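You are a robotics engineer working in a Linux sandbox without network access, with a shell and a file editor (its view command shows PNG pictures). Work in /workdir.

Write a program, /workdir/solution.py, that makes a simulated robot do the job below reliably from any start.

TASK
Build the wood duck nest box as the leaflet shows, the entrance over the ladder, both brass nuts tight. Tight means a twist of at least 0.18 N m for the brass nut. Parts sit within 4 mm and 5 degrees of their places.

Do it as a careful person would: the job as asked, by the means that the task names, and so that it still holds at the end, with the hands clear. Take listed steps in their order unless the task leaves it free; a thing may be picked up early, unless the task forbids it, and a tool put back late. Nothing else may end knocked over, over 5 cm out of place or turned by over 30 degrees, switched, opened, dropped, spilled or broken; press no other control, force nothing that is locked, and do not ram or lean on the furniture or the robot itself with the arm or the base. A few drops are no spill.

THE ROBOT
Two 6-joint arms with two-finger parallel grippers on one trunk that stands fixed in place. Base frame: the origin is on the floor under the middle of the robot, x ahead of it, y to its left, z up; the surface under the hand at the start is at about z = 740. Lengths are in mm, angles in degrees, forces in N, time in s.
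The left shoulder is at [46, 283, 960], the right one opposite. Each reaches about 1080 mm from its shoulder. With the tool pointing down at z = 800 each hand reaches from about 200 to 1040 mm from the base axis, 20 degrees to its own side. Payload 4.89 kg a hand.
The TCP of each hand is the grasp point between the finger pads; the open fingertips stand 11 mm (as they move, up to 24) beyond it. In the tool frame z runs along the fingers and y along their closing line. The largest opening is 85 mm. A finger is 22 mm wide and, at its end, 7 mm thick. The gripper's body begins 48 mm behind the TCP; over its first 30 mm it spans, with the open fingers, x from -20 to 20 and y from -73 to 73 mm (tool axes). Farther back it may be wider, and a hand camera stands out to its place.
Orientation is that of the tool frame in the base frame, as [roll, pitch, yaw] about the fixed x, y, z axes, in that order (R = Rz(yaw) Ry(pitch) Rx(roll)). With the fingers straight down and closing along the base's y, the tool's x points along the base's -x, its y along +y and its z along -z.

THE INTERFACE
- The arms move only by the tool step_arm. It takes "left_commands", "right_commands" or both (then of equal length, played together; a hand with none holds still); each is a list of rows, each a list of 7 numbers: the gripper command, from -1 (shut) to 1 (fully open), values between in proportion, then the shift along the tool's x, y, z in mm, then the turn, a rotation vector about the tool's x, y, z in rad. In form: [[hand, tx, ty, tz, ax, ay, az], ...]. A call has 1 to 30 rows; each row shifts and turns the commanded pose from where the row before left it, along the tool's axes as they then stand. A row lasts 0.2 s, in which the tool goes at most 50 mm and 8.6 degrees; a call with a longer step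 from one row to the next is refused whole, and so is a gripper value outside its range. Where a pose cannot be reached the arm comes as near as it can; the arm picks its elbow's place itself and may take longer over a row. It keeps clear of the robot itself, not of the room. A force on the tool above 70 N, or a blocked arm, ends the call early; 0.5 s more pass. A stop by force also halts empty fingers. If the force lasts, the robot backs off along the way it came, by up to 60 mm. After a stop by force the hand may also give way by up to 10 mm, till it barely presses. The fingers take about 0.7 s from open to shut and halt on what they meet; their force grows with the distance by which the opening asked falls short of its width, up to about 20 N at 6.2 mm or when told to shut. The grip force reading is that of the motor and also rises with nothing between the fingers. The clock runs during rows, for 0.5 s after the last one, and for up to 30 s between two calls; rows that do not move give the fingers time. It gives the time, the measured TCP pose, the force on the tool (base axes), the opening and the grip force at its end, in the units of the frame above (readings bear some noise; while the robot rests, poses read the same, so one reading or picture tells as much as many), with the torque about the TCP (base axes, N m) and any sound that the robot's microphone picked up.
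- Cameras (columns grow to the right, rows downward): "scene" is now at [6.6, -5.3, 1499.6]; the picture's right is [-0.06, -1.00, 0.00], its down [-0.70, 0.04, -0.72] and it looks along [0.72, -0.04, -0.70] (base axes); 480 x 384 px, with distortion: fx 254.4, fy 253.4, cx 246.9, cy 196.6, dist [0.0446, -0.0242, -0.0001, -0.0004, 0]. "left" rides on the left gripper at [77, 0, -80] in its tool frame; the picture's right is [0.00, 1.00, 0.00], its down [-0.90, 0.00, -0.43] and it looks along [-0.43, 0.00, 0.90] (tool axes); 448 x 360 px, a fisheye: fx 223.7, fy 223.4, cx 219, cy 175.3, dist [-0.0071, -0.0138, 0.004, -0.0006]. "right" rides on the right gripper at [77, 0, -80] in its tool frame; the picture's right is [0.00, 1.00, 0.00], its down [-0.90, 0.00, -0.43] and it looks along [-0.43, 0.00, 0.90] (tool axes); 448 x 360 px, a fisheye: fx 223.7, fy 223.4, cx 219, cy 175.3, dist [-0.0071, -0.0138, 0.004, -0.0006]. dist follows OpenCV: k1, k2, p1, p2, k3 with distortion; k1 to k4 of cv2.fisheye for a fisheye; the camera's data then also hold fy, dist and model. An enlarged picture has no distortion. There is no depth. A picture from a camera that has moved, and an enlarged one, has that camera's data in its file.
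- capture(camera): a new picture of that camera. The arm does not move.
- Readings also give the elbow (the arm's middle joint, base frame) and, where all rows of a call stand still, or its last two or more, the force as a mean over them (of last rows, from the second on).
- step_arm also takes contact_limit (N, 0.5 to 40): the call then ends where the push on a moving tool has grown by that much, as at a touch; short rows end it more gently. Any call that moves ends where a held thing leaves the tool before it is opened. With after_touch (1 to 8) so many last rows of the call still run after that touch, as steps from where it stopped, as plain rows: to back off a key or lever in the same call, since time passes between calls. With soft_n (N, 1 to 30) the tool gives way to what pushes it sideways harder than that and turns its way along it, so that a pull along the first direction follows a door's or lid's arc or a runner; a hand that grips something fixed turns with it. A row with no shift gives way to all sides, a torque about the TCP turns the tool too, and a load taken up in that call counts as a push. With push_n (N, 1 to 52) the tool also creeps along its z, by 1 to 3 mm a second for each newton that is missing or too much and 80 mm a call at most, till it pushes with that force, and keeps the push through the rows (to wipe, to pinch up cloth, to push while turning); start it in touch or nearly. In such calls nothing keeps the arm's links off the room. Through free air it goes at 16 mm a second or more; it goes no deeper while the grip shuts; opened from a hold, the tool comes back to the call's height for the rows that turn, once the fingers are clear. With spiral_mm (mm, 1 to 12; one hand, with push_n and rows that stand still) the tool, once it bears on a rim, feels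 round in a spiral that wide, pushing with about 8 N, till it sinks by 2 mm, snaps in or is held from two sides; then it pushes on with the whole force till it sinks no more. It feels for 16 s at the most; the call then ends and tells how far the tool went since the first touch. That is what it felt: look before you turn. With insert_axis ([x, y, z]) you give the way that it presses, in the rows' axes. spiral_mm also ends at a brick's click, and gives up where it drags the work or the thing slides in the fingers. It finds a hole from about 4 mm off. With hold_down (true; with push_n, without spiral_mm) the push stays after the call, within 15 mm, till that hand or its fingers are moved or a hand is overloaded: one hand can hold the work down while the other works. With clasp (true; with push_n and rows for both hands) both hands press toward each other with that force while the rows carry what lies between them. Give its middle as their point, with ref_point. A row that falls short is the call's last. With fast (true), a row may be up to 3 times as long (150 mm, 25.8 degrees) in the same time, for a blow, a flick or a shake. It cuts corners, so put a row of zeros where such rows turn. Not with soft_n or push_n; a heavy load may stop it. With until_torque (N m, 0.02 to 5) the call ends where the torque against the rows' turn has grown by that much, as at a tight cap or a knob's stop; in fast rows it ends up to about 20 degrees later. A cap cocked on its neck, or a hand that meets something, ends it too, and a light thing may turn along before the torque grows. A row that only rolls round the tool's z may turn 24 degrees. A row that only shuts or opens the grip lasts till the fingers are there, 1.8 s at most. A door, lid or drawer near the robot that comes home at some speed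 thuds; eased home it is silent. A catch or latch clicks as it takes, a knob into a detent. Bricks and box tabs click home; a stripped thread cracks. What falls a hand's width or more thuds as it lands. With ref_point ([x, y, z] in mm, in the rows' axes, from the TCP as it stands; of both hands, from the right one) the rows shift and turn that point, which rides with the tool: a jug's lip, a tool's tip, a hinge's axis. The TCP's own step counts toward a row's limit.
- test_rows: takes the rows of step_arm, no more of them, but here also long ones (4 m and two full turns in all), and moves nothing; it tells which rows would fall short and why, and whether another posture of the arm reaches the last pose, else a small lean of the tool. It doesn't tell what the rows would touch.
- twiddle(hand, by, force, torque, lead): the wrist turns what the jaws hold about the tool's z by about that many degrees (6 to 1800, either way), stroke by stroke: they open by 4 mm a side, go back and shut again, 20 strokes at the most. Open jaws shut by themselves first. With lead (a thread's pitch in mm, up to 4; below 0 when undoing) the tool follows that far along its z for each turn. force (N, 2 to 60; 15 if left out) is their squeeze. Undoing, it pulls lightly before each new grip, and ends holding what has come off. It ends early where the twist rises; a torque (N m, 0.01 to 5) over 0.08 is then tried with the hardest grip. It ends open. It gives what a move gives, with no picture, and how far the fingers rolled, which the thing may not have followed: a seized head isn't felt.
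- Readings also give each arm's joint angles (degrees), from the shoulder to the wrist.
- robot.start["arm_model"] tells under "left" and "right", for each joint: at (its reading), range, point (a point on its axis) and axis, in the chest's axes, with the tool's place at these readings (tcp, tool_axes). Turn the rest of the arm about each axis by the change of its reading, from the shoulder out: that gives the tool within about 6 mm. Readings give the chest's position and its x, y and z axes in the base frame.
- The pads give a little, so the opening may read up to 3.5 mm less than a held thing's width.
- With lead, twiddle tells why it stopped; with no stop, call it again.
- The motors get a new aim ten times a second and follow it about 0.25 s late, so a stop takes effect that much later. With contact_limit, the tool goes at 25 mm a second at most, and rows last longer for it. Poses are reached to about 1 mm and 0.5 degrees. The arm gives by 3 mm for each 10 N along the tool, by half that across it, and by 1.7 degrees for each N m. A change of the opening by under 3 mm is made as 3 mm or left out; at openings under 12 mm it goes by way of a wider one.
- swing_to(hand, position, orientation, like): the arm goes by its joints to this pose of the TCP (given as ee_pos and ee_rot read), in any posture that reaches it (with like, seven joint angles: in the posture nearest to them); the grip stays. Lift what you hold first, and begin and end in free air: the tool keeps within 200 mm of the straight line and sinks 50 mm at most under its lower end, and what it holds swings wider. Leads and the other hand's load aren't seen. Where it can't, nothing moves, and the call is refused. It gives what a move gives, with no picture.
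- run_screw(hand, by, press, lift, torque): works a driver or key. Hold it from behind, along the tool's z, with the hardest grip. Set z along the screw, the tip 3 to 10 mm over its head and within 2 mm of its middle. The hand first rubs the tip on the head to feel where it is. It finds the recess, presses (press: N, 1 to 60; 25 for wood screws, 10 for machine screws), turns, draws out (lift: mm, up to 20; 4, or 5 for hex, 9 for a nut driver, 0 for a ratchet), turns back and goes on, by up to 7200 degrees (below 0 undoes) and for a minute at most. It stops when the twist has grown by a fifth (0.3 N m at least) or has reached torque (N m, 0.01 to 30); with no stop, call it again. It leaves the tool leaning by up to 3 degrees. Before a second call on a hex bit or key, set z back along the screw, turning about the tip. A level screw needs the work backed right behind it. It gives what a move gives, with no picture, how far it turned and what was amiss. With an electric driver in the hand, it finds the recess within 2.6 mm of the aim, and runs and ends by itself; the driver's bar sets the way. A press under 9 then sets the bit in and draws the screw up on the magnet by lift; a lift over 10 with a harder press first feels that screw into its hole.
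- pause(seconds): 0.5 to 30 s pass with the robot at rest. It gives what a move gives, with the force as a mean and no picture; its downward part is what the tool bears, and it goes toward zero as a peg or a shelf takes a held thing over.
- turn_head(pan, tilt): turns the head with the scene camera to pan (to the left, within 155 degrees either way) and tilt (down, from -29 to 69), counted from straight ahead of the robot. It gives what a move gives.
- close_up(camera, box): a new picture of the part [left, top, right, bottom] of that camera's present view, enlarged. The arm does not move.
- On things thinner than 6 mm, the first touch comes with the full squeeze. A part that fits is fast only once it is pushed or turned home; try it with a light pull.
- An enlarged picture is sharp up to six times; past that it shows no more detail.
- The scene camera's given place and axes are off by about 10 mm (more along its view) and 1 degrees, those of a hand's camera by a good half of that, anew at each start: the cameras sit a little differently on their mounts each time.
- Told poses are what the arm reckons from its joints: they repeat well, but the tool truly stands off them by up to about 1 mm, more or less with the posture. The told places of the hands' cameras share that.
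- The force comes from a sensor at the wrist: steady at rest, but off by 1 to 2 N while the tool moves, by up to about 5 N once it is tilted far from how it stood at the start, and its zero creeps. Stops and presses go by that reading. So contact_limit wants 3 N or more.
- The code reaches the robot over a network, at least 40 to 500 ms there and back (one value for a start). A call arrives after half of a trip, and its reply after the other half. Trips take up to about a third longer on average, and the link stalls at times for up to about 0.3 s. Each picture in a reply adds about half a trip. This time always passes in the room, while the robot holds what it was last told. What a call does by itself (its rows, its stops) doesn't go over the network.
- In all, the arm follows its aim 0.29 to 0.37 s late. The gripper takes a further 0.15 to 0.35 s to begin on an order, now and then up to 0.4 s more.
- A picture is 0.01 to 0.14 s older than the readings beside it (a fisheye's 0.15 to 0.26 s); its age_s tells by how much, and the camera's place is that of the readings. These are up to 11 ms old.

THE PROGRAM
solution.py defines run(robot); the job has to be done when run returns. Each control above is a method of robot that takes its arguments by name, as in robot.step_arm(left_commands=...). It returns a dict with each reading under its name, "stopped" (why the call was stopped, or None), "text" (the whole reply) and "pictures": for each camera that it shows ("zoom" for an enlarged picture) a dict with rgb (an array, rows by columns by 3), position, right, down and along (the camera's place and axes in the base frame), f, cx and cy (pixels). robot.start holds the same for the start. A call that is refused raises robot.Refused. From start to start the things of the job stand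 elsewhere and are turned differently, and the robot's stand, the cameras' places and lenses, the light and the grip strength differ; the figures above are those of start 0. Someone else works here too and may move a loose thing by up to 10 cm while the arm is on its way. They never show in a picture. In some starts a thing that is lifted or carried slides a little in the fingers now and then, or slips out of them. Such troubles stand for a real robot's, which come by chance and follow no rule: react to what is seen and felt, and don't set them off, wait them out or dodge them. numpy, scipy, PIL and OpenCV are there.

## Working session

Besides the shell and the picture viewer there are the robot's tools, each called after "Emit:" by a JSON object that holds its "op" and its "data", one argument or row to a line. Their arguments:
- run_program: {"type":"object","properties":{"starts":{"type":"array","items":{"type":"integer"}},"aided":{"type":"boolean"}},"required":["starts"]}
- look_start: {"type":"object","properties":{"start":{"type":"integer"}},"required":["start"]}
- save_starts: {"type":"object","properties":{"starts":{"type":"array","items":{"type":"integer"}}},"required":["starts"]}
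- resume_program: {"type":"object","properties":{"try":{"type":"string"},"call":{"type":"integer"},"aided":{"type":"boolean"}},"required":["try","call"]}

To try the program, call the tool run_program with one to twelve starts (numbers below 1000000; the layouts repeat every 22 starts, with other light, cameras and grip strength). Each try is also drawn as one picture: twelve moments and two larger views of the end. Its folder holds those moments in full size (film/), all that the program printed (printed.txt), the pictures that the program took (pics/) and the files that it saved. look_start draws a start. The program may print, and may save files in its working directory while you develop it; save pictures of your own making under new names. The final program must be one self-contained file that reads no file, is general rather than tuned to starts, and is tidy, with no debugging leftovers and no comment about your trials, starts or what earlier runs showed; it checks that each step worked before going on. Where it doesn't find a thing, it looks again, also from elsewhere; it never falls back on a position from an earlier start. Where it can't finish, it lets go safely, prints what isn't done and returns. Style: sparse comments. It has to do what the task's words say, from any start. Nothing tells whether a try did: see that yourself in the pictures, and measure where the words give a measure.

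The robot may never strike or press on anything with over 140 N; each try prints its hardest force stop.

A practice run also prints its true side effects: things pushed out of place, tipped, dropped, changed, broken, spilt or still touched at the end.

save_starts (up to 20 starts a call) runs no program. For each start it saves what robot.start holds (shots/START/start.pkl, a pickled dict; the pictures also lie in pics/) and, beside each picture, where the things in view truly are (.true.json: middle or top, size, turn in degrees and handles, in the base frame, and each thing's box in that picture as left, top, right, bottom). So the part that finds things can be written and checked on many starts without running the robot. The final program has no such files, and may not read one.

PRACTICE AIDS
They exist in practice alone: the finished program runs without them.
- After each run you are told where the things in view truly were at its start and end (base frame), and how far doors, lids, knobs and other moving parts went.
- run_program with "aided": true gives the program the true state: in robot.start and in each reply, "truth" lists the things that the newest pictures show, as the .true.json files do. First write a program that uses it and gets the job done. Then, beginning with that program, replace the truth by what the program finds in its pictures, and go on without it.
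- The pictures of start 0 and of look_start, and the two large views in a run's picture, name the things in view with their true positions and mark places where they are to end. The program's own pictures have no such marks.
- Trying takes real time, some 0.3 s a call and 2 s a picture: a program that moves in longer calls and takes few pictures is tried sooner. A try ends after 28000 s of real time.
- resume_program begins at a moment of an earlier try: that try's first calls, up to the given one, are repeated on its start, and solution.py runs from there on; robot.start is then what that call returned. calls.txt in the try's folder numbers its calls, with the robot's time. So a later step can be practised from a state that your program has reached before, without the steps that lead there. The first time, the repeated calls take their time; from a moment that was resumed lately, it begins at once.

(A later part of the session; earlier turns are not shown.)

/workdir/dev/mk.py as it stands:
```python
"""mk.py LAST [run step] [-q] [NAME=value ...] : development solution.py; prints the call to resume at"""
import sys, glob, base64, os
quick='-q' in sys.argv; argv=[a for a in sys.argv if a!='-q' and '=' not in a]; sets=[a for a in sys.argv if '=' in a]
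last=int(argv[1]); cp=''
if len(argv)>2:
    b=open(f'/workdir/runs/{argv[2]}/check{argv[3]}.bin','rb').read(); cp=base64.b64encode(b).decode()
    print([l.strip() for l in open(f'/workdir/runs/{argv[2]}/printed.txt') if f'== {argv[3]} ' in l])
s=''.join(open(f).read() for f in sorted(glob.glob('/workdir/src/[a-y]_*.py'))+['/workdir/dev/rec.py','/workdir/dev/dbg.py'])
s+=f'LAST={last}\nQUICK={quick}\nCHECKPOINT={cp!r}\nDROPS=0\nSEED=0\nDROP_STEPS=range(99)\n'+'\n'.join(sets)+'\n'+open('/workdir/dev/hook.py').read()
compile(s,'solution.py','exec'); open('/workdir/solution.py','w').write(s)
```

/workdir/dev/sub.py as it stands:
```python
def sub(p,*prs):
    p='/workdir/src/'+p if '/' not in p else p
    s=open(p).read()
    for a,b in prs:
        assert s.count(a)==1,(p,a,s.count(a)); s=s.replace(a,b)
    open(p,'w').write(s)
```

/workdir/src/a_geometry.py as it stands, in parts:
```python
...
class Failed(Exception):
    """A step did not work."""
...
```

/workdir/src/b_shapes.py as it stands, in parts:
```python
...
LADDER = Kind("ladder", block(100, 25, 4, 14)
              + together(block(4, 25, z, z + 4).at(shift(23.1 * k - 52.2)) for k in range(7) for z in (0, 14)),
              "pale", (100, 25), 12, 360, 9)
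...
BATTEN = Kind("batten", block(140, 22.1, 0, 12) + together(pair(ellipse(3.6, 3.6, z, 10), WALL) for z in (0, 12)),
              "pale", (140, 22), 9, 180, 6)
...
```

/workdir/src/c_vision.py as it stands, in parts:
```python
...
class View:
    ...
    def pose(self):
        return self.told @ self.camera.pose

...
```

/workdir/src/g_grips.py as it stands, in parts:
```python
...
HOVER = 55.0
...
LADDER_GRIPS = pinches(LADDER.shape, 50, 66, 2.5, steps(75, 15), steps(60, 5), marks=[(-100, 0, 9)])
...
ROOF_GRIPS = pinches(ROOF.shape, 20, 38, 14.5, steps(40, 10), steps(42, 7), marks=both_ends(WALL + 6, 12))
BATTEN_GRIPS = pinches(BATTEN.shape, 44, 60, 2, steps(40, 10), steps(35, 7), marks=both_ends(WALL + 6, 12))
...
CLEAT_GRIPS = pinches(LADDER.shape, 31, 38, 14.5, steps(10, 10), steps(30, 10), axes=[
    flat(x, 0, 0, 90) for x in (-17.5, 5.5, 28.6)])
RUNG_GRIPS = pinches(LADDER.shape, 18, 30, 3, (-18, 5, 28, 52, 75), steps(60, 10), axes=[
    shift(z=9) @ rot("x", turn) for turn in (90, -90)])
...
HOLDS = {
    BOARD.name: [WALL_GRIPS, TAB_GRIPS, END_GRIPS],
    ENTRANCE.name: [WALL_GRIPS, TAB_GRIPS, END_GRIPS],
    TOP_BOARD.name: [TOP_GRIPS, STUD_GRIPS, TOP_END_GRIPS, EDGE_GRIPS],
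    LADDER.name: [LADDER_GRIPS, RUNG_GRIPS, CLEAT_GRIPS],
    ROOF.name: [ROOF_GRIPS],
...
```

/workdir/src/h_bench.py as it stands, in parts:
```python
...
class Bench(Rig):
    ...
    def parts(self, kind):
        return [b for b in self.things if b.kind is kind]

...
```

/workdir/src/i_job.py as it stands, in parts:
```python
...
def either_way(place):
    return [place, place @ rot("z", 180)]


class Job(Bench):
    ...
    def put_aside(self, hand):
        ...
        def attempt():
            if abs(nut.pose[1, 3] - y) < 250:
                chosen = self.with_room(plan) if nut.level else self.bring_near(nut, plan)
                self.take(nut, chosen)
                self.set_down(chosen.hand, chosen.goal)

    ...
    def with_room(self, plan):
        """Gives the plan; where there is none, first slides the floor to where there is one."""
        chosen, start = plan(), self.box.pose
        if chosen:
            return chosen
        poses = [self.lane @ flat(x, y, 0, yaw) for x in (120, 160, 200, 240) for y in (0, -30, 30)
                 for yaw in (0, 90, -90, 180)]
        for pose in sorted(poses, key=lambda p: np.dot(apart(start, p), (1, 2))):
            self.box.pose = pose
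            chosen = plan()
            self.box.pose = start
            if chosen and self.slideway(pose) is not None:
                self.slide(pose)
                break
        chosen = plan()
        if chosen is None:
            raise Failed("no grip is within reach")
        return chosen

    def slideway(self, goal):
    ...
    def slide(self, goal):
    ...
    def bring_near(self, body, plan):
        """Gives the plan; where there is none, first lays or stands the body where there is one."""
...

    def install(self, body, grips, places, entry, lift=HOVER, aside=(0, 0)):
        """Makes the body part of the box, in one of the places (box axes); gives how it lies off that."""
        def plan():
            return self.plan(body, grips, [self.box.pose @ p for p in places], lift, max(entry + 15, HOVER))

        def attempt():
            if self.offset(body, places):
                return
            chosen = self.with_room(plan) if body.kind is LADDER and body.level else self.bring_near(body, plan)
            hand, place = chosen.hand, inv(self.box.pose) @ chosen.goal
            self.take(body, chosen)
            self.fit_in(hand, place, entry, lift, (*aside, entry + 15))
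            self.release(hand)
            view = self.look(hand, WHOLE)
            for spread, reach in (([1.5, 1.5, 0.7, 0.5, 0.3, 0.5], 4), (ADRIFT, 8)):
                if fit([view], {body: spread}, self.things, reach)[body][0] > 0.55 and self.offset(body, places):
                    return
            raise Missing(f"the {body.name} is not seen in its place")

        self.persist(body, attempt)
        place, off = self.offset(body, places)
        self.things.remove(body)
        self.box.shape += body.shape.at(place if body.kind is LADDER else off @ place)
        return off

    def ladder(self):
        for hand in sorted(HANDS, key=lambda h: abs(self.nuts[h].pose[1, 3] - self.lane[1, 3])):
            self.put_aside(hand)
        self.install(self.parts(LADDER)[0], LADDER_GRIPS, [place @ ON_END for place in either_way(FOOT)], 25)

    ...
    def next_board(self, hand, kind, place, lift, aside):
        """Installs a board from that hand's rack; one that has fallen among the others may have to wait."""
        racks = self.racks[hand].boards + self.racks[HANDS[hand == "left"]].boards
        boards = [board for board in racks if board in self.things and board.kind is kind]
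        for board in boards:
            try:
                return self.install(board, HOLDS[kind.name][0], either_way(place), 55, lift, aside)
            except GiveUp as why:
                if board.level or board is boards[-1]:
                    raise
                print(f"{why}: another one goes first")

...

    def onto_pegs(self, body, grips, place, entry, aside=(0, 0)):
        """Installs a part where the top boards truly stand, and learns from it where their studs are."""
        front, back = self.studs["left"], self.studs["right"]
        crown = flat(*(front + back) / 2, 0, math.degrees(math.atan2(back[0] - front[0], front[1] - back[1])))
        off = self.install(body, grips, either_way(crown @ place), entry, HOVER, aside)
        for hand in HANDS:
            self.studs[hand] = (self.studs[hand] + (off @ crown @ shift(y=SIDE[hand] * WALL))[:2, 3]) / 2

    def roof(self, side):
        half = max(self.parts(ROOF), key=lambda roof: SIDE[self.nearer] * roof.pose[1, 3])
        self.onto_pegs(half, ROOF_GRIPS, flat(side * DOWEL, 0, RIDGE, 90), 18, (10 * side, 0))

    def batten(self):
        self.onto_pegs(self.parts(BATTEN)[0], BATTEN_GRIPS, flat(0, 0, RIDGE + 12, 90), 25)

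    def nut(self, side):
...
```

```bash
cd /workdir; cat src/d_seek.py
```

```text
# ---------------------------------------------------------------- finding a part in any attitude

class Seeker:
    """Scores many poses of a body at once against the colour and the edges that nothing else accounts for."""

    def __init__(self, views, body, others, table):
        self.views, self.body, self.others, self.random = views, body, others, np.random.default_rng(0)
        self.centre, self.size = body.centre, np.ptp(body.shape.edges, axis=(0, 1)) / 2
        self.solids, self.ground = (Boxes.join([Boxes.of(b.shape, b.pose) for b in others + [table] if b.name != but])
                                    for but in ("rack", "leaflet"))
        self.sample_shape()
        self.maps = [self.evidence(view, table) for view in views]

    def sample_shape(self, count=120):
        """Points on the faces and edges, and the area or length that each shows toward all sides."""
        shape, random = self.body.shape, self.random
        areas = 8 * shape.halves.prod(1, keepdims=True) / shape.halves
        box, axis = np.divmod(random.choice(areas.size, count, p=areas.ravel() / areas.sum()), 3)
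        normals = np.eye(3)[axis] * (-1.0) ** np.arange(count)[:, None]
        P = np.where(normals == 0, random.uniform(-1, 1, (count, 3)), normals) * shape.halves[box]
        self.faces = (shape.poses[box, :3, :3] @ P[..., None])[..., 0] + shape.poses[box, :3, 3]
        normals = (shape.poses[box, :3, :3] @ normals[..., None])[..., 0]
        runs = shape.edges[:, 1] - shape.edges[:, 0]
        total = np.r_[0, np.cumsum(np.linalg.norm(runs, axis=1))]
        at = np.interp((np.arange(count) + 0.5) / count * total[-1], total, np.arange(len(total)))
        self.edges = shape.edges[at.astype(int), 0] + (at % 1)[:, None] * runs[at.astype(int)]
        self.along = unit(runs[at.astype(int)])
        k = np.arange(200) + 0.5
        z = 1 - k / 100
        self.sides = np.c_[np.sqrt(1 - z * z) * np.cos(2.4 * k), np.sqrt(1 - z * z) * np.sin(2.4 * k), z]
        P = np.tile(np.r_[self.faces, self.edges], (len(k), 1))
        free = first_hit(P, np.repeat(self.sides, 2 * count, axis=0), [self.body.at(np.eye(4))]) == np.inf
        free = free.reshape(len(k), 2, count)
        area, length = np.maximum(self.sides @ normals.T, 0) * free[:, 0], free[:, 1] * 1.0
        self.area, self.length = area / area.sum(1).mean(), length / length.sum(1).mean()

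    def evidence(self, view, table):
        """Images of the depth of the known things, of the gain for covering a pixel and of the stray edges."""
        h, w = view.rgb.shape[:2]
        uv = np.stack(np.meshgrid(np.arange(w), np.arange(h)), -1)
        coarse = uv[1::3, 1::3].reshape(-1, 2)
        rays = np.c_[(coarse - view.centre) / view.focal, np.ones(len(coarse))] @ view.pose[:3, :3].T

        def depth(bodies):
            hits = np.minimum(first_hit(view.pose[:3, 3], rays, bodies, 0), 9999).reshape(uv[1::3, 1::3].shape[:2])
            return cv2.resize(hits.astype(np.float32), (w, h), interpolation=cv2.INTER_NEAREST)

        alike = [b for b in self.others if b.kind and b.kind.colour == self.body.kind.colour]
        new = ~view.covered(uv, alike) & (depth([table]) < 9999)
        gain = np.where(coloured(view, uv, self.body.kind.colour), new * 1.0, -1.0).astype(np.float32)
        stray = np.ones((h, w), np.uint8)
        for other in self.others:
            if len(other.shape.edges):
                for point in view.project(apply(other.pose, edge_points(view, other, self.others, 2.0)[0])):
                    cv2.circle(stray, np.round(point).astype(int).tolist(), 2, 0, -1)
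        return depth(self.others + view.own), gain, view.slopes * stray[..., None]

    def blur(self, pixels):
        self.blurred = [(cv2.dilate(depth, np.ones((3, 3))), cv2.GaussianBlur(gain, (0, 0), pixels),
                         cv2.GaussianBlur(slopes, (0, 0), pixels) * pixels ** 0.5) for depth, gain, slopes in self.maps]

    def shown(self, view, depth, Q):
        uv = view.pixels(Q)
        return uv, pick(depth, uv, cv2.INTER_NEAREST) > Q[..., 2] - 4

    def score(self, poses, edges=1.5):
        total = np.zeros(len(poses))
        for view, (depth, gain, slopes) in zip(self.views, self.blurred):
            for k in range(0, len(poses), 1000):
                M = inv(view.pose) @ poses[k:k + 1000]
                turn, place = M[:, :3, :3].transpose(0, 2, 1), M[:, None, :3, 3]
                side = (-(turn @ (self.centre @ turn + place[:, 0])[..., None])[..., 0] @ self.sides.T).argmax(1)
                uv, shown = self.shown(view, depth, self.faces @ turn + place)
                total[k:k + 1000] += (pick(gain, uv) * shown * self.area[side]).sum(1)
                if edges:
                    Q = self.edges @ turn + place
                    uv, shown = self.shown(view, depth, Q)
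                    run = unit(view.pixels(Q + self.along @ turn) - uv)
                    found = (pick(slopes, uv) * across(run[..., ::-1] * (1, -1))).sum(2)
                    total[k:k + 1000] += edges * ((found - 0.12) * shown * self.length[side]).sum(1)
        return total / len(self.views)

    def sunk(self, poses):
        """How deep the body would stick in the other things."""
        return np.maximum(-Boxes.of(self.body.shape, poses).distance(self.solids), 0)

    def rests(self, pose):
        return self.sunk(pose[None])[0] < 11 and Boxes.of(self.body.shape, pose[None]).distance(self.ground)[0] < 6

    def scatter(self, spot, count=24000):
        """Poses all round the spot, most where the views show the colour."""
        P = spot * (1, 1, 0) + self.random.uniform((-260, -260, TABLE), (260, 260, TABLE + 460), (400, 1000, 3))
        odds = np.exp(-(P[..., 2] - TABLE) / 150)
        for view, (depth, gain, _) in zip(self.views, self.blurred):
            uv, shown = self.shown(view, depth, apply(inv(view.pose), P))
            odds *= np.where(shown, np.exp(2 * pick(gain, uv)), 0.3)
        poses = np.tile(np.eye(4), (count, 1, 1))
        poses[:, :3, :3] = Rotation.from_quat(self.random.normal(size=(count, 4))).as_matrix()
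        poses[:, :3, 3] = self.random.choice(P.reshape(-1, 3), count, p=odds.ravel() / odds.sum())
        return poses @ shift(*-self.centre)

    def climb(self, poses, step, tries):
        """Replaces each pose by the best of some near it."""
        arms = np.sqrt((self.size ** 2).sum() - self.size ** 2)
        spread = np.r_[1, 1, 1, np.degrees(1.3 / arms)] * step * min(1, self.size.max() / 40)
        moves = self.random.normal(size=(tries, 6)) * spread * self.random.uniform(0.15, 1, (tries, 1))
        moves[0] = 0
        near = poses[:, None] @ (shift(*self.centre) @ twists(moves) @ shift(*-self.centre))
        scores = self.score(near.reshape(-1, 4, 4)).reshape(len(poses), tries)
        return near[np.arange(len(poses)), scores.argmax(1)], scores.max(1)

    def distinct(self, poses, scores, count):
        """The best poses, leaving out those that fill much the same space as a better one."""
        poses = poses[np.argsort(-scores)]
        R = poses[:, :3, :3]
        marks = np.c_[R @ self.centre + poses[:, :3, 3], (R * self.size @ R.transpose(0, 2, 1)).reshape(-1, 9)]
        twins = cKDTree(marks).query_pairs(self.size.max() / 12, output_type="ndarray")
        return np.delete(poses, twins[:, 1], axis=0)[:count]

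    def candidates(self, spot):
        self.blur(6)
        poses = self.scatter(spot)
        poses = self.distinct(poses, self.score(poses, 0), 240)
        for step, pixels, keep in ((24, 6, 120), (16, 4, 60), (10, 3, 30), (6, 2, 12), (3, 1.2, 4)):
            self.blur(pixels)
            for _ in range(3):
                poses, scores = self.climb(poses, step, 4000 // len(poses))
            poses = self.distinct(poses, scores - np.maximum(self.sunk(poses) - step / 2, 0) / 50, keep)
        flips = [shift(*self.centre) @ rot(axis, 180) @ shift(*-self.centre) for axis in "xy"]
        doubtful = [] if self.body.kind.middle else [self.body.pose, *poses[:2]]
        return list(poses) + [pose @ flip for pose in doubtful for flip in flips]


ADRIFT = [5, 5, 5, 3, 3, 3]


def agreement(views, body, others):
    """The edges found less those missed, with each view fitted by itself."""
    total = 0
    for view in views:
        trial = body.at(body.pose)
        share, count = fit([view], {trial: [2, 2, 1, 1, 1, 0]}, others, reach=3)[trial]
        total += (share - 0.45) * count / 500
    return total


def seek(views, body, others, area, spot, closely=False):
    """Moves the body to the pose near the spot, in any attitude, that the views bear out; tells if there is one."""
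    near, far, right, left = area
    table = Body("table", cuboid((near, right, -60), (far, left, 0)), shift(z=TABLE))
    seeker, lying = Seeker(views, body, others, table), find(views, area, body.kind, others)
    best, merit = None, 0.08
    for pose in [body.pose] + ([lying.pose] if lying else []) + seeker.candidates(spot):
        trial = body.at(pose)
        share, count = fit(views, {trial: ADRIFT}, others, reach=6)[trial]
        trial.face_up()
        if trial.pose[2, 2] > math.cos(7 / body.kind.half[0]) and abs(trial.pose[2, 3] - TABLE) < 4.5:
            trial.pose = levelled(trial.pose @ shift(*body.centre), TABLE)
            share, count = fit(views, {trial: LYING}, others, reach=3)[trial]
        score = agreement(views, trial, others) if closely else seeker.score(trial.pose[None])[0] * share
        if share > 0.58 and count > 20 and score > merit and seeker.rests(trial.pose):
            best, merit = trial.pose, score
    if best is not None:
        body.pose = best
    return best is not None
```

```bash
cd /workdir/dev; cat > /tmp/e.py <<'EOF'
from sub import sub
sub('i_job.py',
('''                chosen = self.with_room(plan) if nut.level else self.bring_near(nut, plan)
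''','''                chosen = nut.level and self.with_room(plan) or self.bring_near(nut, plan)
'''),
('''        """Gives the plan; where there is none, first slides the floor to where there is one."""
''','''        """Gives the plan, or None; where there is none, first slides the floor to where there is one."""
'''),
('''                self.slide(pose)
                break
        chosen = plan()
        if chosen is None:
            raise Failed("no grip is within reach")
        return chosen
''','''                self.slide(pose)
                return plan()
        return None
'''),
('''    def install(self, body, grips, places, entry, lift=HOVER, aside=(0, 0)):
        """Makes the body part of the box, in one of the places (box axes); gives how it lies off that."""
        def plan():
            return self.plan(body, grips, [self.box.pose @ p for p in places], lift, max(entry + 15, HOVER))
''','''    def install(self, body, places, entry, lift=HOVER, aside=(0, 0)):
        """Makes the body part of the box, in one of the places (box axes); gives how it lies off that."""
        on_edge = abs(body.pose[2, 1]) > 0.7

        def plan():
            grips = RUNG_GRIPS if body.kind is LADDER and abs(body.pose[2, 1]) > 0.7 else HOLDS[body.name][0]
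            return self.plan(body, grips, [self.box.pose @ p for p in places], lift, max(entry + 15, HOVER))
'''.replace("        on_edge = abs(body.pose[2, 1]) > 0.7\n\n","")),
('''            chosen = self.with_room(plan) if body.kind is LADDER and body.level else self.bring_near(body, plan)
''','''            chosen = body.kind is LADDER and self.with_room(plan) or self.bring_near(body, plan)
'''),
('self.install(self.parts(LADDER)[0], LADDER_GRIPS, [','self.install(self.parts(LADDER)[0], ['),
('self.install(board, HOLDS[kind.name][0], either_way','self.install(board, either_way'),
('def onto_pegs(self, body, grips, place,','def onto_pegs(self, body, place,'),
('self.install(body, grips, either_way(crown','self.install(body, either_way(crown'),
('self.onto_pegs(half, ROOF_GRIPS, ','self.onto_pegs(half, '),
('self.parts(BATTEN)[0], BATTEN_GRIPS, ','self.parts(BATTEN)[0], '),
)
EOF
PYTHONPATH=. python /tmp/e.py; grep -n "install\|onto_pegs\|with_room" *.py | head -20; cat dbg.py | head -120
```

```text
dbg.py:45:_wrap('install', lambda s, r, b, *a, **k: say('  installed', b.name, _v(untwist(r))))
t_fall.py:31:    inst=J.install
t_fall.py:32:    def install(body,*a,**k):
t_fall.py:40:    J.install=install
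t_many.py:12:    def install(body,grips,places,*a):
t_many.py:15:    return install
t_many.py:19:    real=J.install
t_many.py:30:            J.install=skip_walls(J) if 'wall' in name or 'top' in name else real


# ================= development only
import pickle, io, base64, zlib, traceback, time as _time
class _P(pickle.Pickler):
    def persistent_id(self, o):
        if isinstance(o, Recorder): return 'ROBOT'
        return _NAMES.get(id(o))
class _U(pickle.Unpickler):
    def persistent_load(self, n): return None if n == 'ROBOT' else globals()[n]
def dumps(o):
    global _NAMES
    _NAMES = {id(v): k for k, v in globals().items() if isinstance(v, (Shape, Kind, Grips)) or isinstance(v, type) and v in (Shape, Body, Camera, View, Arm, Job, Plan, Boxes)}
    f = io.BytesIO(); _P(f).dump(o); return zlib.compress(f.getvalue(), 1)
def loads(b): return _U(io.BytesIO(zlib.decompress(b))).load()
LOG = {'on': False, 'rec': None, 'n0': 0}
def _v(a, n=1): return '[' + ' '.join(f'{x:.{n}f}' for x in a) + ']'
def say(*a): print(f"{LOG['rec'].n + LOG['n0']:4d}", *a, flush=True)
_fit = fit
def fit(views, loose, others=(), reach=6.0):
    if not LOG['on']: return _fit(views, loose, others, reach)
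    for v in views: v.__dict__.pop('tones', None); v.__dict__.pop('slopes', None)
    with open('fits.pkl', 'ab') as f: pickle.dump((LOG['rec'].n + LOG['n0'], dumps((views, loose, list(others), reach))), f)
    before = {b: b.pose for b in loose}
    out = _fit(views, loose, others, reach)
    say('   fit', ' | '.join(f"{b.name} {_v(untwist(inv(before[b]) @ b.pose))} {out[b][0]:.2f}/{out[b][1]}" for b in out))
    return out
def _wrap(name, after):
    old = getattr(Job, name)
    def new(self, *a, **k):
        r = old(self, *a, **k); after(self, r, *a, **k); return r
    setattr(Job, name, new)
def _call(self, r, name, **k):
    hand = k.get('hand') or ('left' if 'left_commands' in k else 'right')
    opts = {a: b for a, b in k.items() if 'commands' not in a and a not in ('insert_axis', 'hand')}
    heard = [l for l in self.state['text'].split('\n') if 'heard' in l or 'sound' in l]
    if heard: say('   SOUND', heard)
    if r or name != 'step_arm' or 'push_n' in k:
        say('  ', name, hand, opts, _v(self.state[hand + '_ee_pos']), 'F', _v(self.force(hand)), 'gap', self.gap(hand), '->', 'CONTACT' if r and 'as much as was asked' in r else r, '|', self.state.get('fingers rolled', ''))
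_wrap('call', _call)
def _gname(g): return next(k for k, v in globals().items() if v is g)
_wrap('take', lambda s, r, b, p: say('  took', b.name, _gname(p.grips), p.hand, 'at', _v(b.pose[:3, 3]), f'{yaw_of(b.pose):.0f}', _v(b.pose[:3, 2], 2), 'grip', _v(p.grip[:3, 3]), _v(p.grip[:3, 2], 2), 'off', _v(untwist(inv(p.grip) @ s.held[p.hand][1])), 'gap', s.gap(p.hand)))
_wrap('seat', lambda s, r, h, goal, *a, **k: say('  seat', r, _v(untwist(inv(goal) @ s.held[h][0].pose)), 'box', _v(s.box.pose[:3, 3]), f'{yaw_of(s.box.pose):.1f}'))
_wrap('set_down', lambda s, r, h, goal: say('  set down at', _v(goal[:3, 3]), f'{yaw_of(goal):.0f}', _v(goal[:3, 2], 2)))
_wrap('install', lambda s, r, b, *a, **k: say('  installed', b.name, _v(untwist(r))))
_seek = seek
def seek(views, body, others, area, spot, closely=False):
    for v in views: v.__dict__.pop('tones', None); v.__dict__.pop('slopes', None)
    open(f"seek{LOG['rec'].n + LOG['n0']}.bin", 'wb').write(dumps((views, body, others, area, spot)))
    on, LOG['on'] = LOG['on'], False
    ok = _seek(views, body, others, area, spot, closely)
    LOG['on'] = on
    mid = apply(body.pose, body.shape.edges.reshape(-1, 3).mean(0))
    say('  SEEK', body.name, ok, 'spot', _v(spot, 0), 'middle', _v(mid), f'{yaw_of(body.pose):.0f}', 'x', _v(body.pose[:3, 0], 2), 'z', _v(body.pose[:3, 2], 2))
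    return ok
def run(robot):
    robot = LOG['rec'] = Recorder(robot); first = 0
    if CHECKPOINT:
        first, LOG['n0'], job = loads(base64.b64decode(CHECKPOINT)); job.robot = robot; job.state = robot.start
        for b in job.nuts.values(): b.shape = NUT.shape
    else:
        job = Job(robot)
    try:
        for k, (name, step) in enumerate(job.steps()):
            if k < first: continue
            LOG['on'] = k > 0
            job.state = {a: b for a, b in job.state.items() if a != 'pictures'}
            open(f'check{k}.bin', 'wb').write(dumps((k, robot.n + LOG['n0'], job)))
            say(f"== {k} {name}  t={job.state['clock']:.0f} real={_time.time() % 100000:.0f}")
            if k >= LAST: return
            LOG['k'] = k
            step()
            if k == 0: say(' | '.join(f"{b.name} {_v(b.pose[:2, 3], 0)} {yaw_of(b.pose):.0f}" for b in job.things if 'board' not in b.name), _v(job.area, 0))
        end = 'ALL DONE'
    except Failed as e:
        end = f'FAILED {e}'
    except Exception:
        end = traceback.format_exc()
    LOG['k'] = 99
    job.clear_hands()
    print('PADDING' + '-' * 2500); say(end)
```

```bash
cd /workdir/dev; cat > /tmp/e.py <<'EOF'
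from sub import sub
sub('i_job.py',
('''            grips = RUNG_GRIPS if body.kind is LADDER and abs(body.pose[2, 1]) > 0.7 else HOLDS[body.name][0]
            return self.plan(body, grips, [self.box.pose @ p for p in places], lift, max(entry + 15, HOVER))
''','''            carry = [self.box.pose @ p for p in places], lift, max(entry + 15, HOVER)
            chosen = self.plan(body, HOLDS[body.name][0], *carry)
            return self.plan(body, RUNG_GRIPS, *carry) if body.kind is LADDER and not chosen else chosen
'''))
sub('g_grips.py',("[LADDER_GRIPS, RUNG_GRIPS, CLEAT_GRIPS]","[LADDER_GRIPS, CLEAT_GRIPS]"))
EOF
PYTHONPATH=. python /tmp/e.py; sed -n 8,18p t_many.py; sed -n 25,45p t_fall.py
```

```text
    j=fitlog.loads(open(r+'/check1.bin','rb').read())[2]; lf=[b for b in j.things if b.name=='leaflet'][0]
    LAY[int(r[-2:])%22]=dict(y0=j.lane[1,3],things=[(b.name,levelled(b.pose,TABLE)) for b in j.things if b.name in K],leaflet=(lf.pose,lf.shape.poses,lf.shape.halves))
for run,f in F.items(): LAY.setdefault(int(run.split('start')[1])%22,f)
def skip_walls(job):
    def install(body,grips,places,*a):
        for h in HANDS: job.park(h)
        job.things.remove(body); job.box.shape+=body.shape.at(places[0]); return np.eye(4)
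    return install
def one(arg):
    seed,lay=arg; rng=np.random.default_rng(seed)
    R=Fake(); J=T(R); R.job=J; J.f=LAY[lay]; J.log=[]; J.pics=0; t=time.time(); note=''
            # must touch something high as well
            if Boxes.of(b.shape,(shift(y=np.sign(M[1,2])*12)@M)[None]).distance(ob)[0]>0 or z<790: continue
        return mode,M
    return 'same',b.pose
for run,f in list(F.items())[int(sys.argv[1])%2::2][:int(sys.argv[2])]:
    R=Fake(); J=T(R); R.job=J; J.f=f; J.log=[]; J.pics=0
    inst=J.install
    def install(body,*a,**k):
        if 'board' in body.name and rng.random()<.6:
            keep=body.pose; mode,body.pose=fallen(J,body); body.face_up(); J.log=[]; t=time.time()
            d='%s %s %s y%.0f'%(body.name,mode,(apply(body.pose,(0,0,55))-J.lane[:3,3]).round(),yaw_of(body.pose))
            try: r=inst(body,*a,**k); print(run,len(J.things),d,'OK %.0fs'%(time.time()-t),len(J.log),flush=True); return r
            except Failed as e:
                print(run,len(J.things),d,'FAIL %.0fs'%(time.time()-t),e,J.log,flush=True); pickle.dump((J.things,J.area,J.lane,body,J.state),open(f'v/fall_{sys.argv[1]}_{run}_{len(J.things)}.pkl','wb')); body.pose=keep; J.held=dict.fromkeys(HANDS)
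        return inst(body,*a,**k)
    J.install=install
    J.persist=lambda b,a:(J.shunned.clear(),a())
    for name,step in J.steps():
        if 'roof half' in name: break
        step()
```

```bash
cd /workdir/dev; sed -i 's/def install(body,grips,places,\*a)/def install(body,places,*a)/' t_many.py; time python t_plan.py 2>&1 | cut -c1-260 | tail -24; cd ..; python dev/mk.py 4 -q DROPS=0.5 'DROP_STEPS=[1]'
```

```text
007_start1 y0 0 OK sim 557 s, 221 calls, 46 pics, cpu 6, low 7.0 []
    nut:l x-0 t5 r45/57 c15/36->633,552,0 | nut:r x0 t0 r32/57 c10/29->617,-608,0 | lad:r x10 t40 r31/50 c22/40 | way33 c18 | flo:r x-98 t15 r43/52 c40/40->682,0,0 | plumb left [[-1.0, 0.0, 0.0], [0.0, 0.0, -1.0]] | roo:l x19 t28 r24/9 c40/15 | roo:r x-19 t28 
007_start5 y0 50 OK sim 588 s, 229 calls, 48 pics, cpu 8, low 10.1 []
    nut:l x-0 t20 r51/47 c19/40->657,552,180 | nut:r x0 t20 r52/52 c14/34->817,-608,180 | lad:r x11 t45 r25/26 c23/28 | way43 c10 | flo:l x98 t15 r39/55 c40/40->682,-20,0 | plumb left [[-1.0, 0.0, 0.0], [0.0, 0.0, -1.0]] | roo:l x19 t28 r25/17 c40/15 | DRAW->9
007_start7 y0 0 OK sim 560 s, 221 calls, 46 pics, cpu 7, low 8.5 []
    nut:r x-2 t20 r56/52 c24/26->617,-616,0 | nut:l x-5 t25 r47/47 c21/31->881,544,-90 | lad:r x-19 t45 r25/45 c19/27 | way32 c7 | flo:l x-98 t15 r49/52 c40/40->682,0,-0 | plumb left [[-1.0, 0.0, 0.0], [0.0, 0.0, -1.0]] | roo:l x11 t35 r35/25 c40/15 | roo:r x-
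007_start9 y0 50 OK sim 561 s, 222 calls, 46 pics, cpu 7, low 7.1 []
    nut:l x-0 t20 r51/47 c18/40->657,552,180 | nut:r x0 t20 r52/48 c12/36->617,-616,180 | lad:l x-4 t45 r38/42 c13/40 | way32 c14 | flo:l x98 t15 r58/55 c40/40->682,-20,0 | plumb left [[-1.0, 0.0, 0.0], [0.0, 0.0, -1.0]] | roo:l x9 t28 r22/15 c40/15 | roo:r x-
007_start10 y0 0 OK sim 587 s, 232 calls, 50 pics, cpu 11, low 7.0 []
    nut:l x-0 t20 r51/45 c23/40->881,544,180 | nut:r x-4 t25 r45/47 c11/40->657,-584,90 | lad:l x-4 t45 r38/48 c6/40 | way29 c15 | flo:l x98 t15 r62/56 c40/40->682,0,0 | plumb left [[-1.0, 0.0, 0.0], [0.0, 0.0, -1.0]] | DRAW->901,320 | roo:l x19 t28 r43/9 c35/
007_start12 y0 100 OK sim 563 s, 220 calls, 46 pics, cpu 8, low 12.0 []
    nut:r x0 t10 r59/61 c17/40->657,-584,180 | nut:l x-0 t15 r55/46 c20/40->657,552,180 | lad:l x-4 t45 r32/65 c15/40 | way27 c14 | flo:l x-98 t15 r54/56 c40/40->682,-36,0 | plumb left [[-1.0, 0.0, 0.0], [0.0, 0.0, -1.0]] | roo:l x1 t28 r23/20 c40/15 | roo:r x
007_start13 y0 50 OK sim 571 s, 225 calls, 48 pics, cpu 9, low 7.6 []
    nut:l x-0 t15 r56/49 c23/40->657,552,180 | nut:r x0 t15 r56/54 c16/40->649,-592,180 | lad:l x-4 t45 r28/68 c9/34 | way29 c18 | flo:l x98 t15 r51/55 c40/40->682,-20,0 | plumb left [[-1.0, 0.0, 0.0], [0.0, 0.0, -1.0]] | DRAW->926,434 | roo:l x9 t28 r43/15 c4
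007_start14 y0 0 OK sim 580 s, 229 calls, 48 pics, cpu 7, low 10.0 []
    nut:l x-2 t5 r57/50 c26/35->881,544,-90 | nut:r x0 t20 r51/44 c28/36->617,-608,180 | way8 c27 | way8 c27 | flo:r x-98 t30 r42/40 c40/20->940,-30,-0 | lad:l x11 t45 r30/14 c19/40 | way29 c37 | flo:r x-98 t15 r48/56 c40/40->682,0,0 | plumb left [[-1.0, 0.0, 
007_start15 y0 0 OK sim 570 s, 223 calls, 46 pics, cpu 7, low 3.6 []
    nut:l x0 t5 r55/57 c13/36->633,552,180 | nut:r x0 t20 r51/53 c12/29->833,-608,180 | lad:l x-5 t40 r38/26 c27/39 | way42 c14 | flo:r x98 t15 r35/56 c40/40->682,0,0 | plumb left [[-1.0, 0.0, 0.0], [0.0, 0.0, -1.0]] | roo:l x11 t35 r34/25 c40/15 | roo:r x-17 
007_start16 y0 150 OK sim 547 s, 218 calls, 46 pics, cpu 8, low 11.4 []
    nut:l x-2 t5 r65/37 c24/34->881,536,-90 | nut:l x-0 t5 r66/60 c22/36->633,552,0 | lad:l x11 t45 r27/55 c35/40 | way33 c13 | flo:l x98 t15 r39/55 c40/40->682,-36,0 | plumb left [[-1.0, 0.0, 0.0], [0.0, 0.0, -1.0]] | roo:l x-3 t21 r19/16 c40/16 | roo:r x-19 
007_start17 y0 50 OK sim 575 s, 226 calls, 48 pics, cpu 8, low 4.1 []
    nut:l x-0 t15 r56/43 c28/40->881,544,180 | nut:r x0 t5 r56/51 c11/40->617,-608,90 | lad:r x-5 t40 r32/22 c13/39 | way21 c28 | flo:l x-98 t0 r62/60 c40/40->682,-20,0 | plumb left [[-1.0, 0.0, 0.0], [0.0, 0.0, -1.0]] | roo:l x9 t28 r21/15 c40/15 | DRAW->999,
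007_start18 y0 -50 OK sim 589 s, 229 calls, 48 pics, cpu 8, low 13.6 []
    nut:l x2 t15 r50/36 c14/39->881,544,0 | nut:r x2 t25 r49/49 c14/40->617,-608,180 | lad:l x-4 t45 r36/30 c16/40 | way43 c13 | flo:r x98 t15 r55/55 c40/40->682,0,0 | plumb left [[-1.0, 0.0, 0.0], [0.0, 0.0, -1.0]] | DRAW->950,-379 | roo:r x-9 t28 r39/19 c40/
real	1m58.639s
user	1m57.256s
sys	0m0.767s
```

Emit:
{"op": "run_program", "data": {
  "starts": [110,111,112,113,114,115,116,117,118,119,120,121],
  "aided": true
}}

```text
start 110: the program ran to its end; ended at 303 s after 119 calls; force stops 0; side effects: none; picture: runs/026_start110/film.png
truly, at the start (base frame, mm): nest box floor middle [805.0, -7.0, 777.0], turned -90.0 degrees; wall board middle [740.0, 247.0, 804.0], turned 0.0 degrees; wall board middle [740.0, -247.0, 804.0], turned 0.0 degrees; wall board middle [740.0, 291.0, 804.0], turned 0.0 degrees; wall board middle [740.0, -291.0, 804.0], turned 0.0 degrees; wall board middle [740.0, 335.0, 804.0], turned 0.0 degrees; wall board middle [740.0, -335.0, 804.0], turned 0.0 degrees; wall board middle [740.0, 379.0, 804.0], turned 0.0 degrees; wall board middle [740.0, -379.0, 804.0], turned 0.0 degrees; entrance board middle [740.0, 203.0, 804.0], turned 0.0 degrees; wall board middle [740.0, -203.0, 804.0], turned 0.0 degrees; wall board middle [740.0, 423.0, 804.0], turned 0.0 degrees; wall board middle [740.0, -423.0, 804.0], turned 0.0 degrees; top board middle [740.0, 467.0, 795.0], turned 0.0 degrees; top board middle [740.0, -467.0, 795.0], turned 0.0 degrees; duckling ladder middle [619.0, 17.0, 749.0], turned -5.0 degrees
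truly, at the end (base frame, mm): nest box floor middle [680.0, 1.0, 777.0], turned 180.0 degrees; wall board middle [740.0, 247.0, 804.0], turned 0.0 degrees; wall board middle [740.0, -247.0, 804.0], turned 0.0 degrees; wall board middle [740.0, 291.0, 804.0], turned 0.0 degrees; wall board middle [740.0, -291.0, 804.0], turned 0.0 degrees; wall board middle [740.0, 335.0, 804.0], turned 0.0 degrees; wall board middle [740.0, -335.0, 804.0], turned 0.0 degrees; wall board middle [740.0, 379.0, 804.0], turned 0.0 degrees; wall board middle [740.0, -379.0, 804.0], turned 0.0 degrees; entrance board middle [740.0, 203.0, 804.0], turned 0.0 degrees; wall board middle [740.0, -203.0, 804.0], turned 0.0 degrees; wall board middle [740.0, 423.0, 804.0], turned 0.0 degrees; wall board middle [740.0, -423.0, 804.0], turned 0.0 degrees; top board middle [740.0, 467.0, 795.0], turned 0.0 degrees; top board middle [740.0, -467.0, 795.0], turned 0.0 degrees; duckling ladder middle [681.0, 76.0, 859.0], turned 0.0 degrees
[1.00 -0.07 0.03] z [0.03 -0.01 -1.00]
the nut is out of reach: trying again
  51   SEEK nut True spot [661 -144 760] middle [660.1 -144.2 746.1] 139 x [-0.75 0.66 -0.00] z [0.00 0.00 1.00]
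  57   SEEK nut True spot [660 -144 747] middle [661.0 -144.0 749.5] -21 x [0.93 -0.36 0.03] z [0.03 -0.01 -1.00]
the nut is out of reach: trying again
  63   SEEK nut True spot [661 -144 760] middle [661.3 -144.4 748.4] 144 x [-0.80 0.59 0.03] z [-0.06 -0.04 -1.00]
  69   SEEK nut True spot [661 -144 747] middle [661.0 -144.1 749.5] -116 x [-0.44 -0.90 0.00] z [0.03 -0.01 -1.00]
the nut is out of reach: trying again
  75   SEEK nut True spot [661 -144 760] middle [661.3 -144.6 748.5] 139 x [-0.76 0.65 0.02] z [-0.04 -0.02 -1.00]
  81   SEEK nut True spot [661 -145 747] middle [661.0 -144.1 749.1] 139 x [-0.75 0.66 -0.02] z [0.01 -0.01 -1.00]
the nut could not be handled: it stays where it lies for now
  84    fit nut [0.6 -0.7 0.0 0.0 -0.0 0.0] 0.86/44
  87   took nut NUT_GRIPS right at [755.9 -163.7 740.0] -0 [-0.00 -0.00 1.00] grip [0.0 6.1 28.2] [-0.00 -0.34 -0.94] off [0.1 0.0 -0.2 0.0 0.3 0.1] gap 28.0
  91    step_arm right {'contact_limit': 4} [654.8 -590.5 768.5] F [0.4 1.1 0.3] gap 28.0 -> CONTACT | 
  94    fit nut [0.3 1.2 0.0 -0.0 0.0 0.0] 0.99/141
  94   set down at [654.7 -584.5 740.0] 180 [0.00 0.00 1.00]
  97    fit ladder [-1.1 -0.4 0.0 0.0 -0.0 -0.1] 0.68/488
 100   took ladder LADDER_GRIPS left at [618.2 16.9 740.0] -95 [0.00 -0.00 1.00] grip [10.7 0.0 25.2] [-0.71 0.00 -0.71] off [0.5 0.0 -0.1 -0.2 0.2 0.3] gap 50.0
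 102    fit ladder [-2.6 0.1 1.3 -0.1 1.6 0.1] 0.88/359
 102    fit floor [0.1 0.2 -0.0 -0.0 -0.0 -0.5] 0.78/583
 104    step_arm left {'contact_limit': 6} [710.2 -6.2 868.7] F [-0.8 1.5 1.2] gap 50.0 -> CONTACT | 
 104   seat True [-0.0 0.3 -0.0 -0.0 -0.3 0.1] box [804.7 -7.0 740.0] 89.7
 107    fit ladder [-0.5 -0.7 0.3 0.0 -0.1 -0.4] 0.82/378
 107   installed ladder [-0.3 0.3 0.0 0.0 0.0 0.0]
 107 == 2 bringing the floor within reach  t=278 real=71698
 109    fit floor [-0.7 0.2 0.0 -0.0 0.0 -0.0] 0.67/650
 112   took floor FLOOR_GRIPS left at [804.5 -7.7 740.0] 90 [-0.00 0.00 1.00] grip [97.5 4.8 67.5] [-0.00 -0.26 -0.97] off [0.9 -0.0 0.5 0.4 -0.1 -0.0] gap 15.2
 117    fit floor [-1.0 0.5 0.0 0.0 -0.0 -0.1] 0.72/701
 117 == 3 standing the ladder upright  t=299 real=71732
 119    fit ladder [-0.3 -0.2 0.0 0.1 -0.1 0.1] 0.87/274 | floor [0.5 -0.3 -0.0 0.0 -0.0 -0.1] 0.82/384
 119 == 4 bringing the roof within reach  t=303 real=71738

start 111: the program ran to its end; ended at 214 s after 93 calls; force stops 0; side effects: none; picture: runs/026_start111/film.png
truly, at the start (base frame, mm): nest box floor middle [902.0, 45.0, 777.0], turned -88.0 degrees; wall board middle [740.0, 247.0, 804.0], turned 0.0 degrees; wall board middle [740.0, -247.0, 804.0], turned 0.0 degrees; wall board middle [740.0, 291.0, 804.0], turned 0.0 degrees; wall board middle [740.0, -291.0, 804.0], turned 0.0 degrees; wall board middle [740.0, 335.0, 804.0], turned 0.0 degrees; wall board middle [740.0, -335.0, 804.0], turned 0.0 degrees; wall board middle [740.0, 379.0, 804.0], turned 0.0 degrees; wall board middle [740.0, -379.0, 804.0], turned 0.0 degrees; entrance board middle [740.0, 203.0, 804.0], turned 0.0 degrees; wall board middle [740.0, -203.0, 804.0], turned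 0.0 degrees; wall board middle [740.0, 423.0, 804.0], turned 0.0 degrees; wall board middle [740.0, -423.0, 804.0], turned 0.0 degrees; top board middle [740.0, 467.0, 795.0], turned 0.0 degrees; top board middle [740.0, -467.0, 795.0], turned 0.0 degrees; duckling ladder middle [670.0, -9.0, 749.0], turned 1.0 degrees
truly, at the end (base frame, mm): nest box floor middle [680.0, -2.0, 777.0], turned -180.0 degrees; wall board middle [740.0, 247.0, 804.0], turned 0.0 degrees; wall board middle [740.0, -247.0, 804.0], turned 0.0 degrees; wall board middle [740.0, 291.0, 804.0], turned 0.0 degrees; wall board middle [740.0, -291.0, 804.0], turned 0.0 degrees; wall board middle [740.0, 335.0, 804.0], turned 0.0 degrees; wall board middle [740.0, -335.0, 804.0], turned 0.0 degrees; wall board middle [740.0, 379.0, 804.0], turned 0.0 degrees; wall board middle [740.0, -379.0, 804.0], turned 0.0 degrees; entrance board middle [740.0, 203.0, 804.0], turned 0.0 degrees; wall board middle [740.0, -203.0, 804.0], turned 0.0 degrees; wall board middle [740.0, 423.0, 804.0], turned 0.0 degrees; wall board middle [740.0, -423.0, 804.0], turned 0.0 degrees; top board middle [740.0, 467.0, 795.0], turned 0.0 degrees; top board middle [740.0, -467.0, 795.0], turned 0.0 degrees; duckling ladder middle [680.0, 73.0, 859.0], turned 0.0 degrees
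eft at [742.6 -127.0 740.0] 0 [-0.00 0.00 1.00] grip [-0.8 3.0 27.4] [0.04 -0.17 -0.98] off [0.4 -0.0 -0.1 -0.3 -0.3 -0.1] gap 27.2
  30   LETTING GO (test) of nut row 4 of 24 [717.3 -18.1 874.4] 0
  31    SOUND ['heard: thud']
test drop: trying again
  39   SEEK nut True spot [717 -18 760] middle [716.8 -18.6 746.1] -177 x [-1.00 -0.05 -0.00] z [-0.00 -0.00 1.00]
  45   SEEK nut True spot [717 -19 748] middle [717.3 -18.7 746.1] 148 x [-0.85 0.53 -0.00] z [-0.00 0.00 1.00]
  47    fit nut [-0.3 0.0 0.0 0.0 -0.0 -0.0] 0.96/142
  50   took nut NUT_GRIPS left at [717.6 -18.9 740.0] 148 [-0.00 0.00 1.00] grip [-4.0 -2.3 27.9] [0.22 0.13 -0.97] off [-0.6 -0.0 -0.6 -0.3 -0.2 0.1] gap 28.0
  53    step_arm left {'contact_limit': 4} [652.5 555.7 768.0] F [-1.0 -0.6 0.9] gap 28.0 -> CONTACT | 
  56    fit nut [0.0 0.3 0.0 0.0 0.0 -0.0] 0.95/142
  56   set down at [654.7 551.4 740.0] -90 [0.00 0.00 1.00]
  59    fit nut [1.1 0.5 0.0 -0.0 -0.0 0.0] 0.99/140
  62   took nut NUT_GRIPS right at [913.2 -167.9 740.0] 0 [-0.00 -0.00 1.00] grip [0.0 0.0 25.9] [0.00 0.00 -1.00] off [0.0 0.0 -0.5 0.2 0.1 0.4] gap 28.0
  65    step_arm right {'contact_limit': 4} [614.9 -608.4 766.3] F [0.8 0.3 0.0] gap 27.7 -> CONTACT | 
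  68    fit nut [-0.5 -0.6 0.0 0.0 -0.0 0.0] 0.99/139
  68   set down at [614.7 -608.6 740.0] 0 [0.00 0.00 1.00]
  70    fit ladder [-0.1 0.1 0.0 0.0 -0.0 -0.0] 0.73/521
  73   took ladder LADDER_GRIPS right at [670.3 -9.7 740.0] -89 [0.00 0.00 1.00] grip [9.7 0.0 25.8] [-0.64 0.00 -0.77] off [0.3 -0.0 0.2 0.1 -0.3 -0.0] gap 50.1
  75    fit ladder [-0.7 -0.2 1.1 0.1 1.2 -0.2] 0.79/390
  75    fit floor [0.7 0.1 0.0 0.0 0.0 -0.2] 0.92/429
  77    step_arm right {'contact_limit': 6} [806.5 41.9 866.2] F [-2.3 -1.0 1.8] gap 50.1 -> CONTACT | 
  77   seat True [-0.0 0.2 1.6 0.3 0.2 0.1] box [901.2 44.7 740.0] 91.8
  80    fit ladder [-0.4 -0.6 -1.4 0.0 -0.0 -0.1] 0.83/391
  80   installed ladder [0.0 0.2 0.0 0.0 0.0 0.4]
  80 == 2 bringing the floor within reach  t=182 real=71494
  82    fit floor [-0.4 -0.5 0.0 0.0 0.0 0.2] 0.82/631
  85   took floor FLOOR_GRIPS right at [901.7 44.3 740.0] 92 [0.00 0.00 1.00] grip [-97.5 4.8 67.5] [-0.00 -0.26 -0.97] off [-0.1 -0.0 -0.5 -0.2 0.2 0.1] gap 14.8
  90    fit floor [-0.0 -0.9 0.0 -0.0 0.0 -0.3] 0.74/676
  90 == 3 standing the ladder upright  t=205 real=71536
  93    fit ladder [0.3 0.1 0.0 -0.2 0.1 -0.2] 0.92/312 | floor [0.0 0.5 -0.0 0.0 -0.0 0.2] 0.89/388
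  93 == 4 bringing the roof within reach  t=214 real=71547

start 112: the program ran to its end; ended at 423 s after 136 calls; force stops 0; side effects: none; picture: runs/026_start112/film.png
truly, at the start (base frame, mm): nest box floor middle [836.0, 93.0, 777.0], turned -87.0 degrees; wall board middle [740.0, 347.0, 804.0], turned 0.0 degrees; wall board middle [740.0, -147.0, 804.0], turned 0.0 degrees; wall board middle [740.0, 391.0, 804.0], turned 0.0 degrees; wall board middle [740.0, -191.0, 804.0], turned 0.0 degrees; wall board middle [740.0, 435.0, 804.0], turned 0.0 degrees; wall board middle [740.0, -235.0, 804.0], turned 0.0 degrees; wall board middle [740.0, 479.0, 804.0], turned 0.0 degrees; wall board middle [740.0, -279.0, 804.0], turned 0.0 degrees; entrance board middle [740.0, 303.0, 804.0], turned 0.0 degrees; wall board middle [740.0, -103.0, 804.0], turned 0.0 degrees; wall board middle [740.0, 523.0, 804.0], turned 0.0 degrees; wall board middle [740.0, -323.0, 804.0], turned 0.0 degrees; top board middle [740.0, 567.0, 795.0], turned 0.0 degrees; top board middle [740.0, -367.0, 795.0], turned 0.0 degrees; duckling ladder middle [630.0, 126.0, 749.0], turned 6.0 degrees
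truly, at the end (base frame, mm): nest box floor middle [683.0, 62.0, 777.0], turned 180.0 degrees; wall board middle [740.0, 347.0, 804.0], turned 0.0 degrees; wall board middle [740.0, -147.0, 804.0], turned 0.0 degrees; wall board middle [740.0, 391.0, 804.0], turned 0.0 degrees; wall board middle [740.0, -192.0, 804.0], turned 0.0 degrees; wall board middle [740.0, 435.0, 804.0], turned 0.0 degrees; wall board middle [740.0, -235.0, 804.0], turned 0.0 degrees; wall board middle [740.0, 479.0, 804.0], turned 0.0 degrees; wall board middle [740.0, -279.0, 804.0], turned 0.0 degrees; entrance board middle [740.0, 303.0, 804.0], turned 0.0 degrees; wall board middle [740.0, -103.0, 804.0], turned 0.0 degrees; wall board middle [740.0, 523.0, 804.0], turned 0.0 degrees; wall board middle [740.0, -323.0, 804.0], turned 0.0 degrees; top board middle [740.0, 567.0, 795.0], turned 0.0 degrees; top board middle [740.0, -367.0, 795.0], turned 0.0 degrees; duckling ladder middle [683.0, 137.0, 859.0], turned 0.0 degrees
 -67 760] middle [671.2 -61.3 746.1] 0 x [1.00 0.00 0.00] z [-0.00 -0.00 1.00]
  57   SEEK nut False spot [718 -403 760] middle [671.2 -61.3 746.1] 0 x [1.00 0.00 0.00] z [-0.00 -0.00 1.00]
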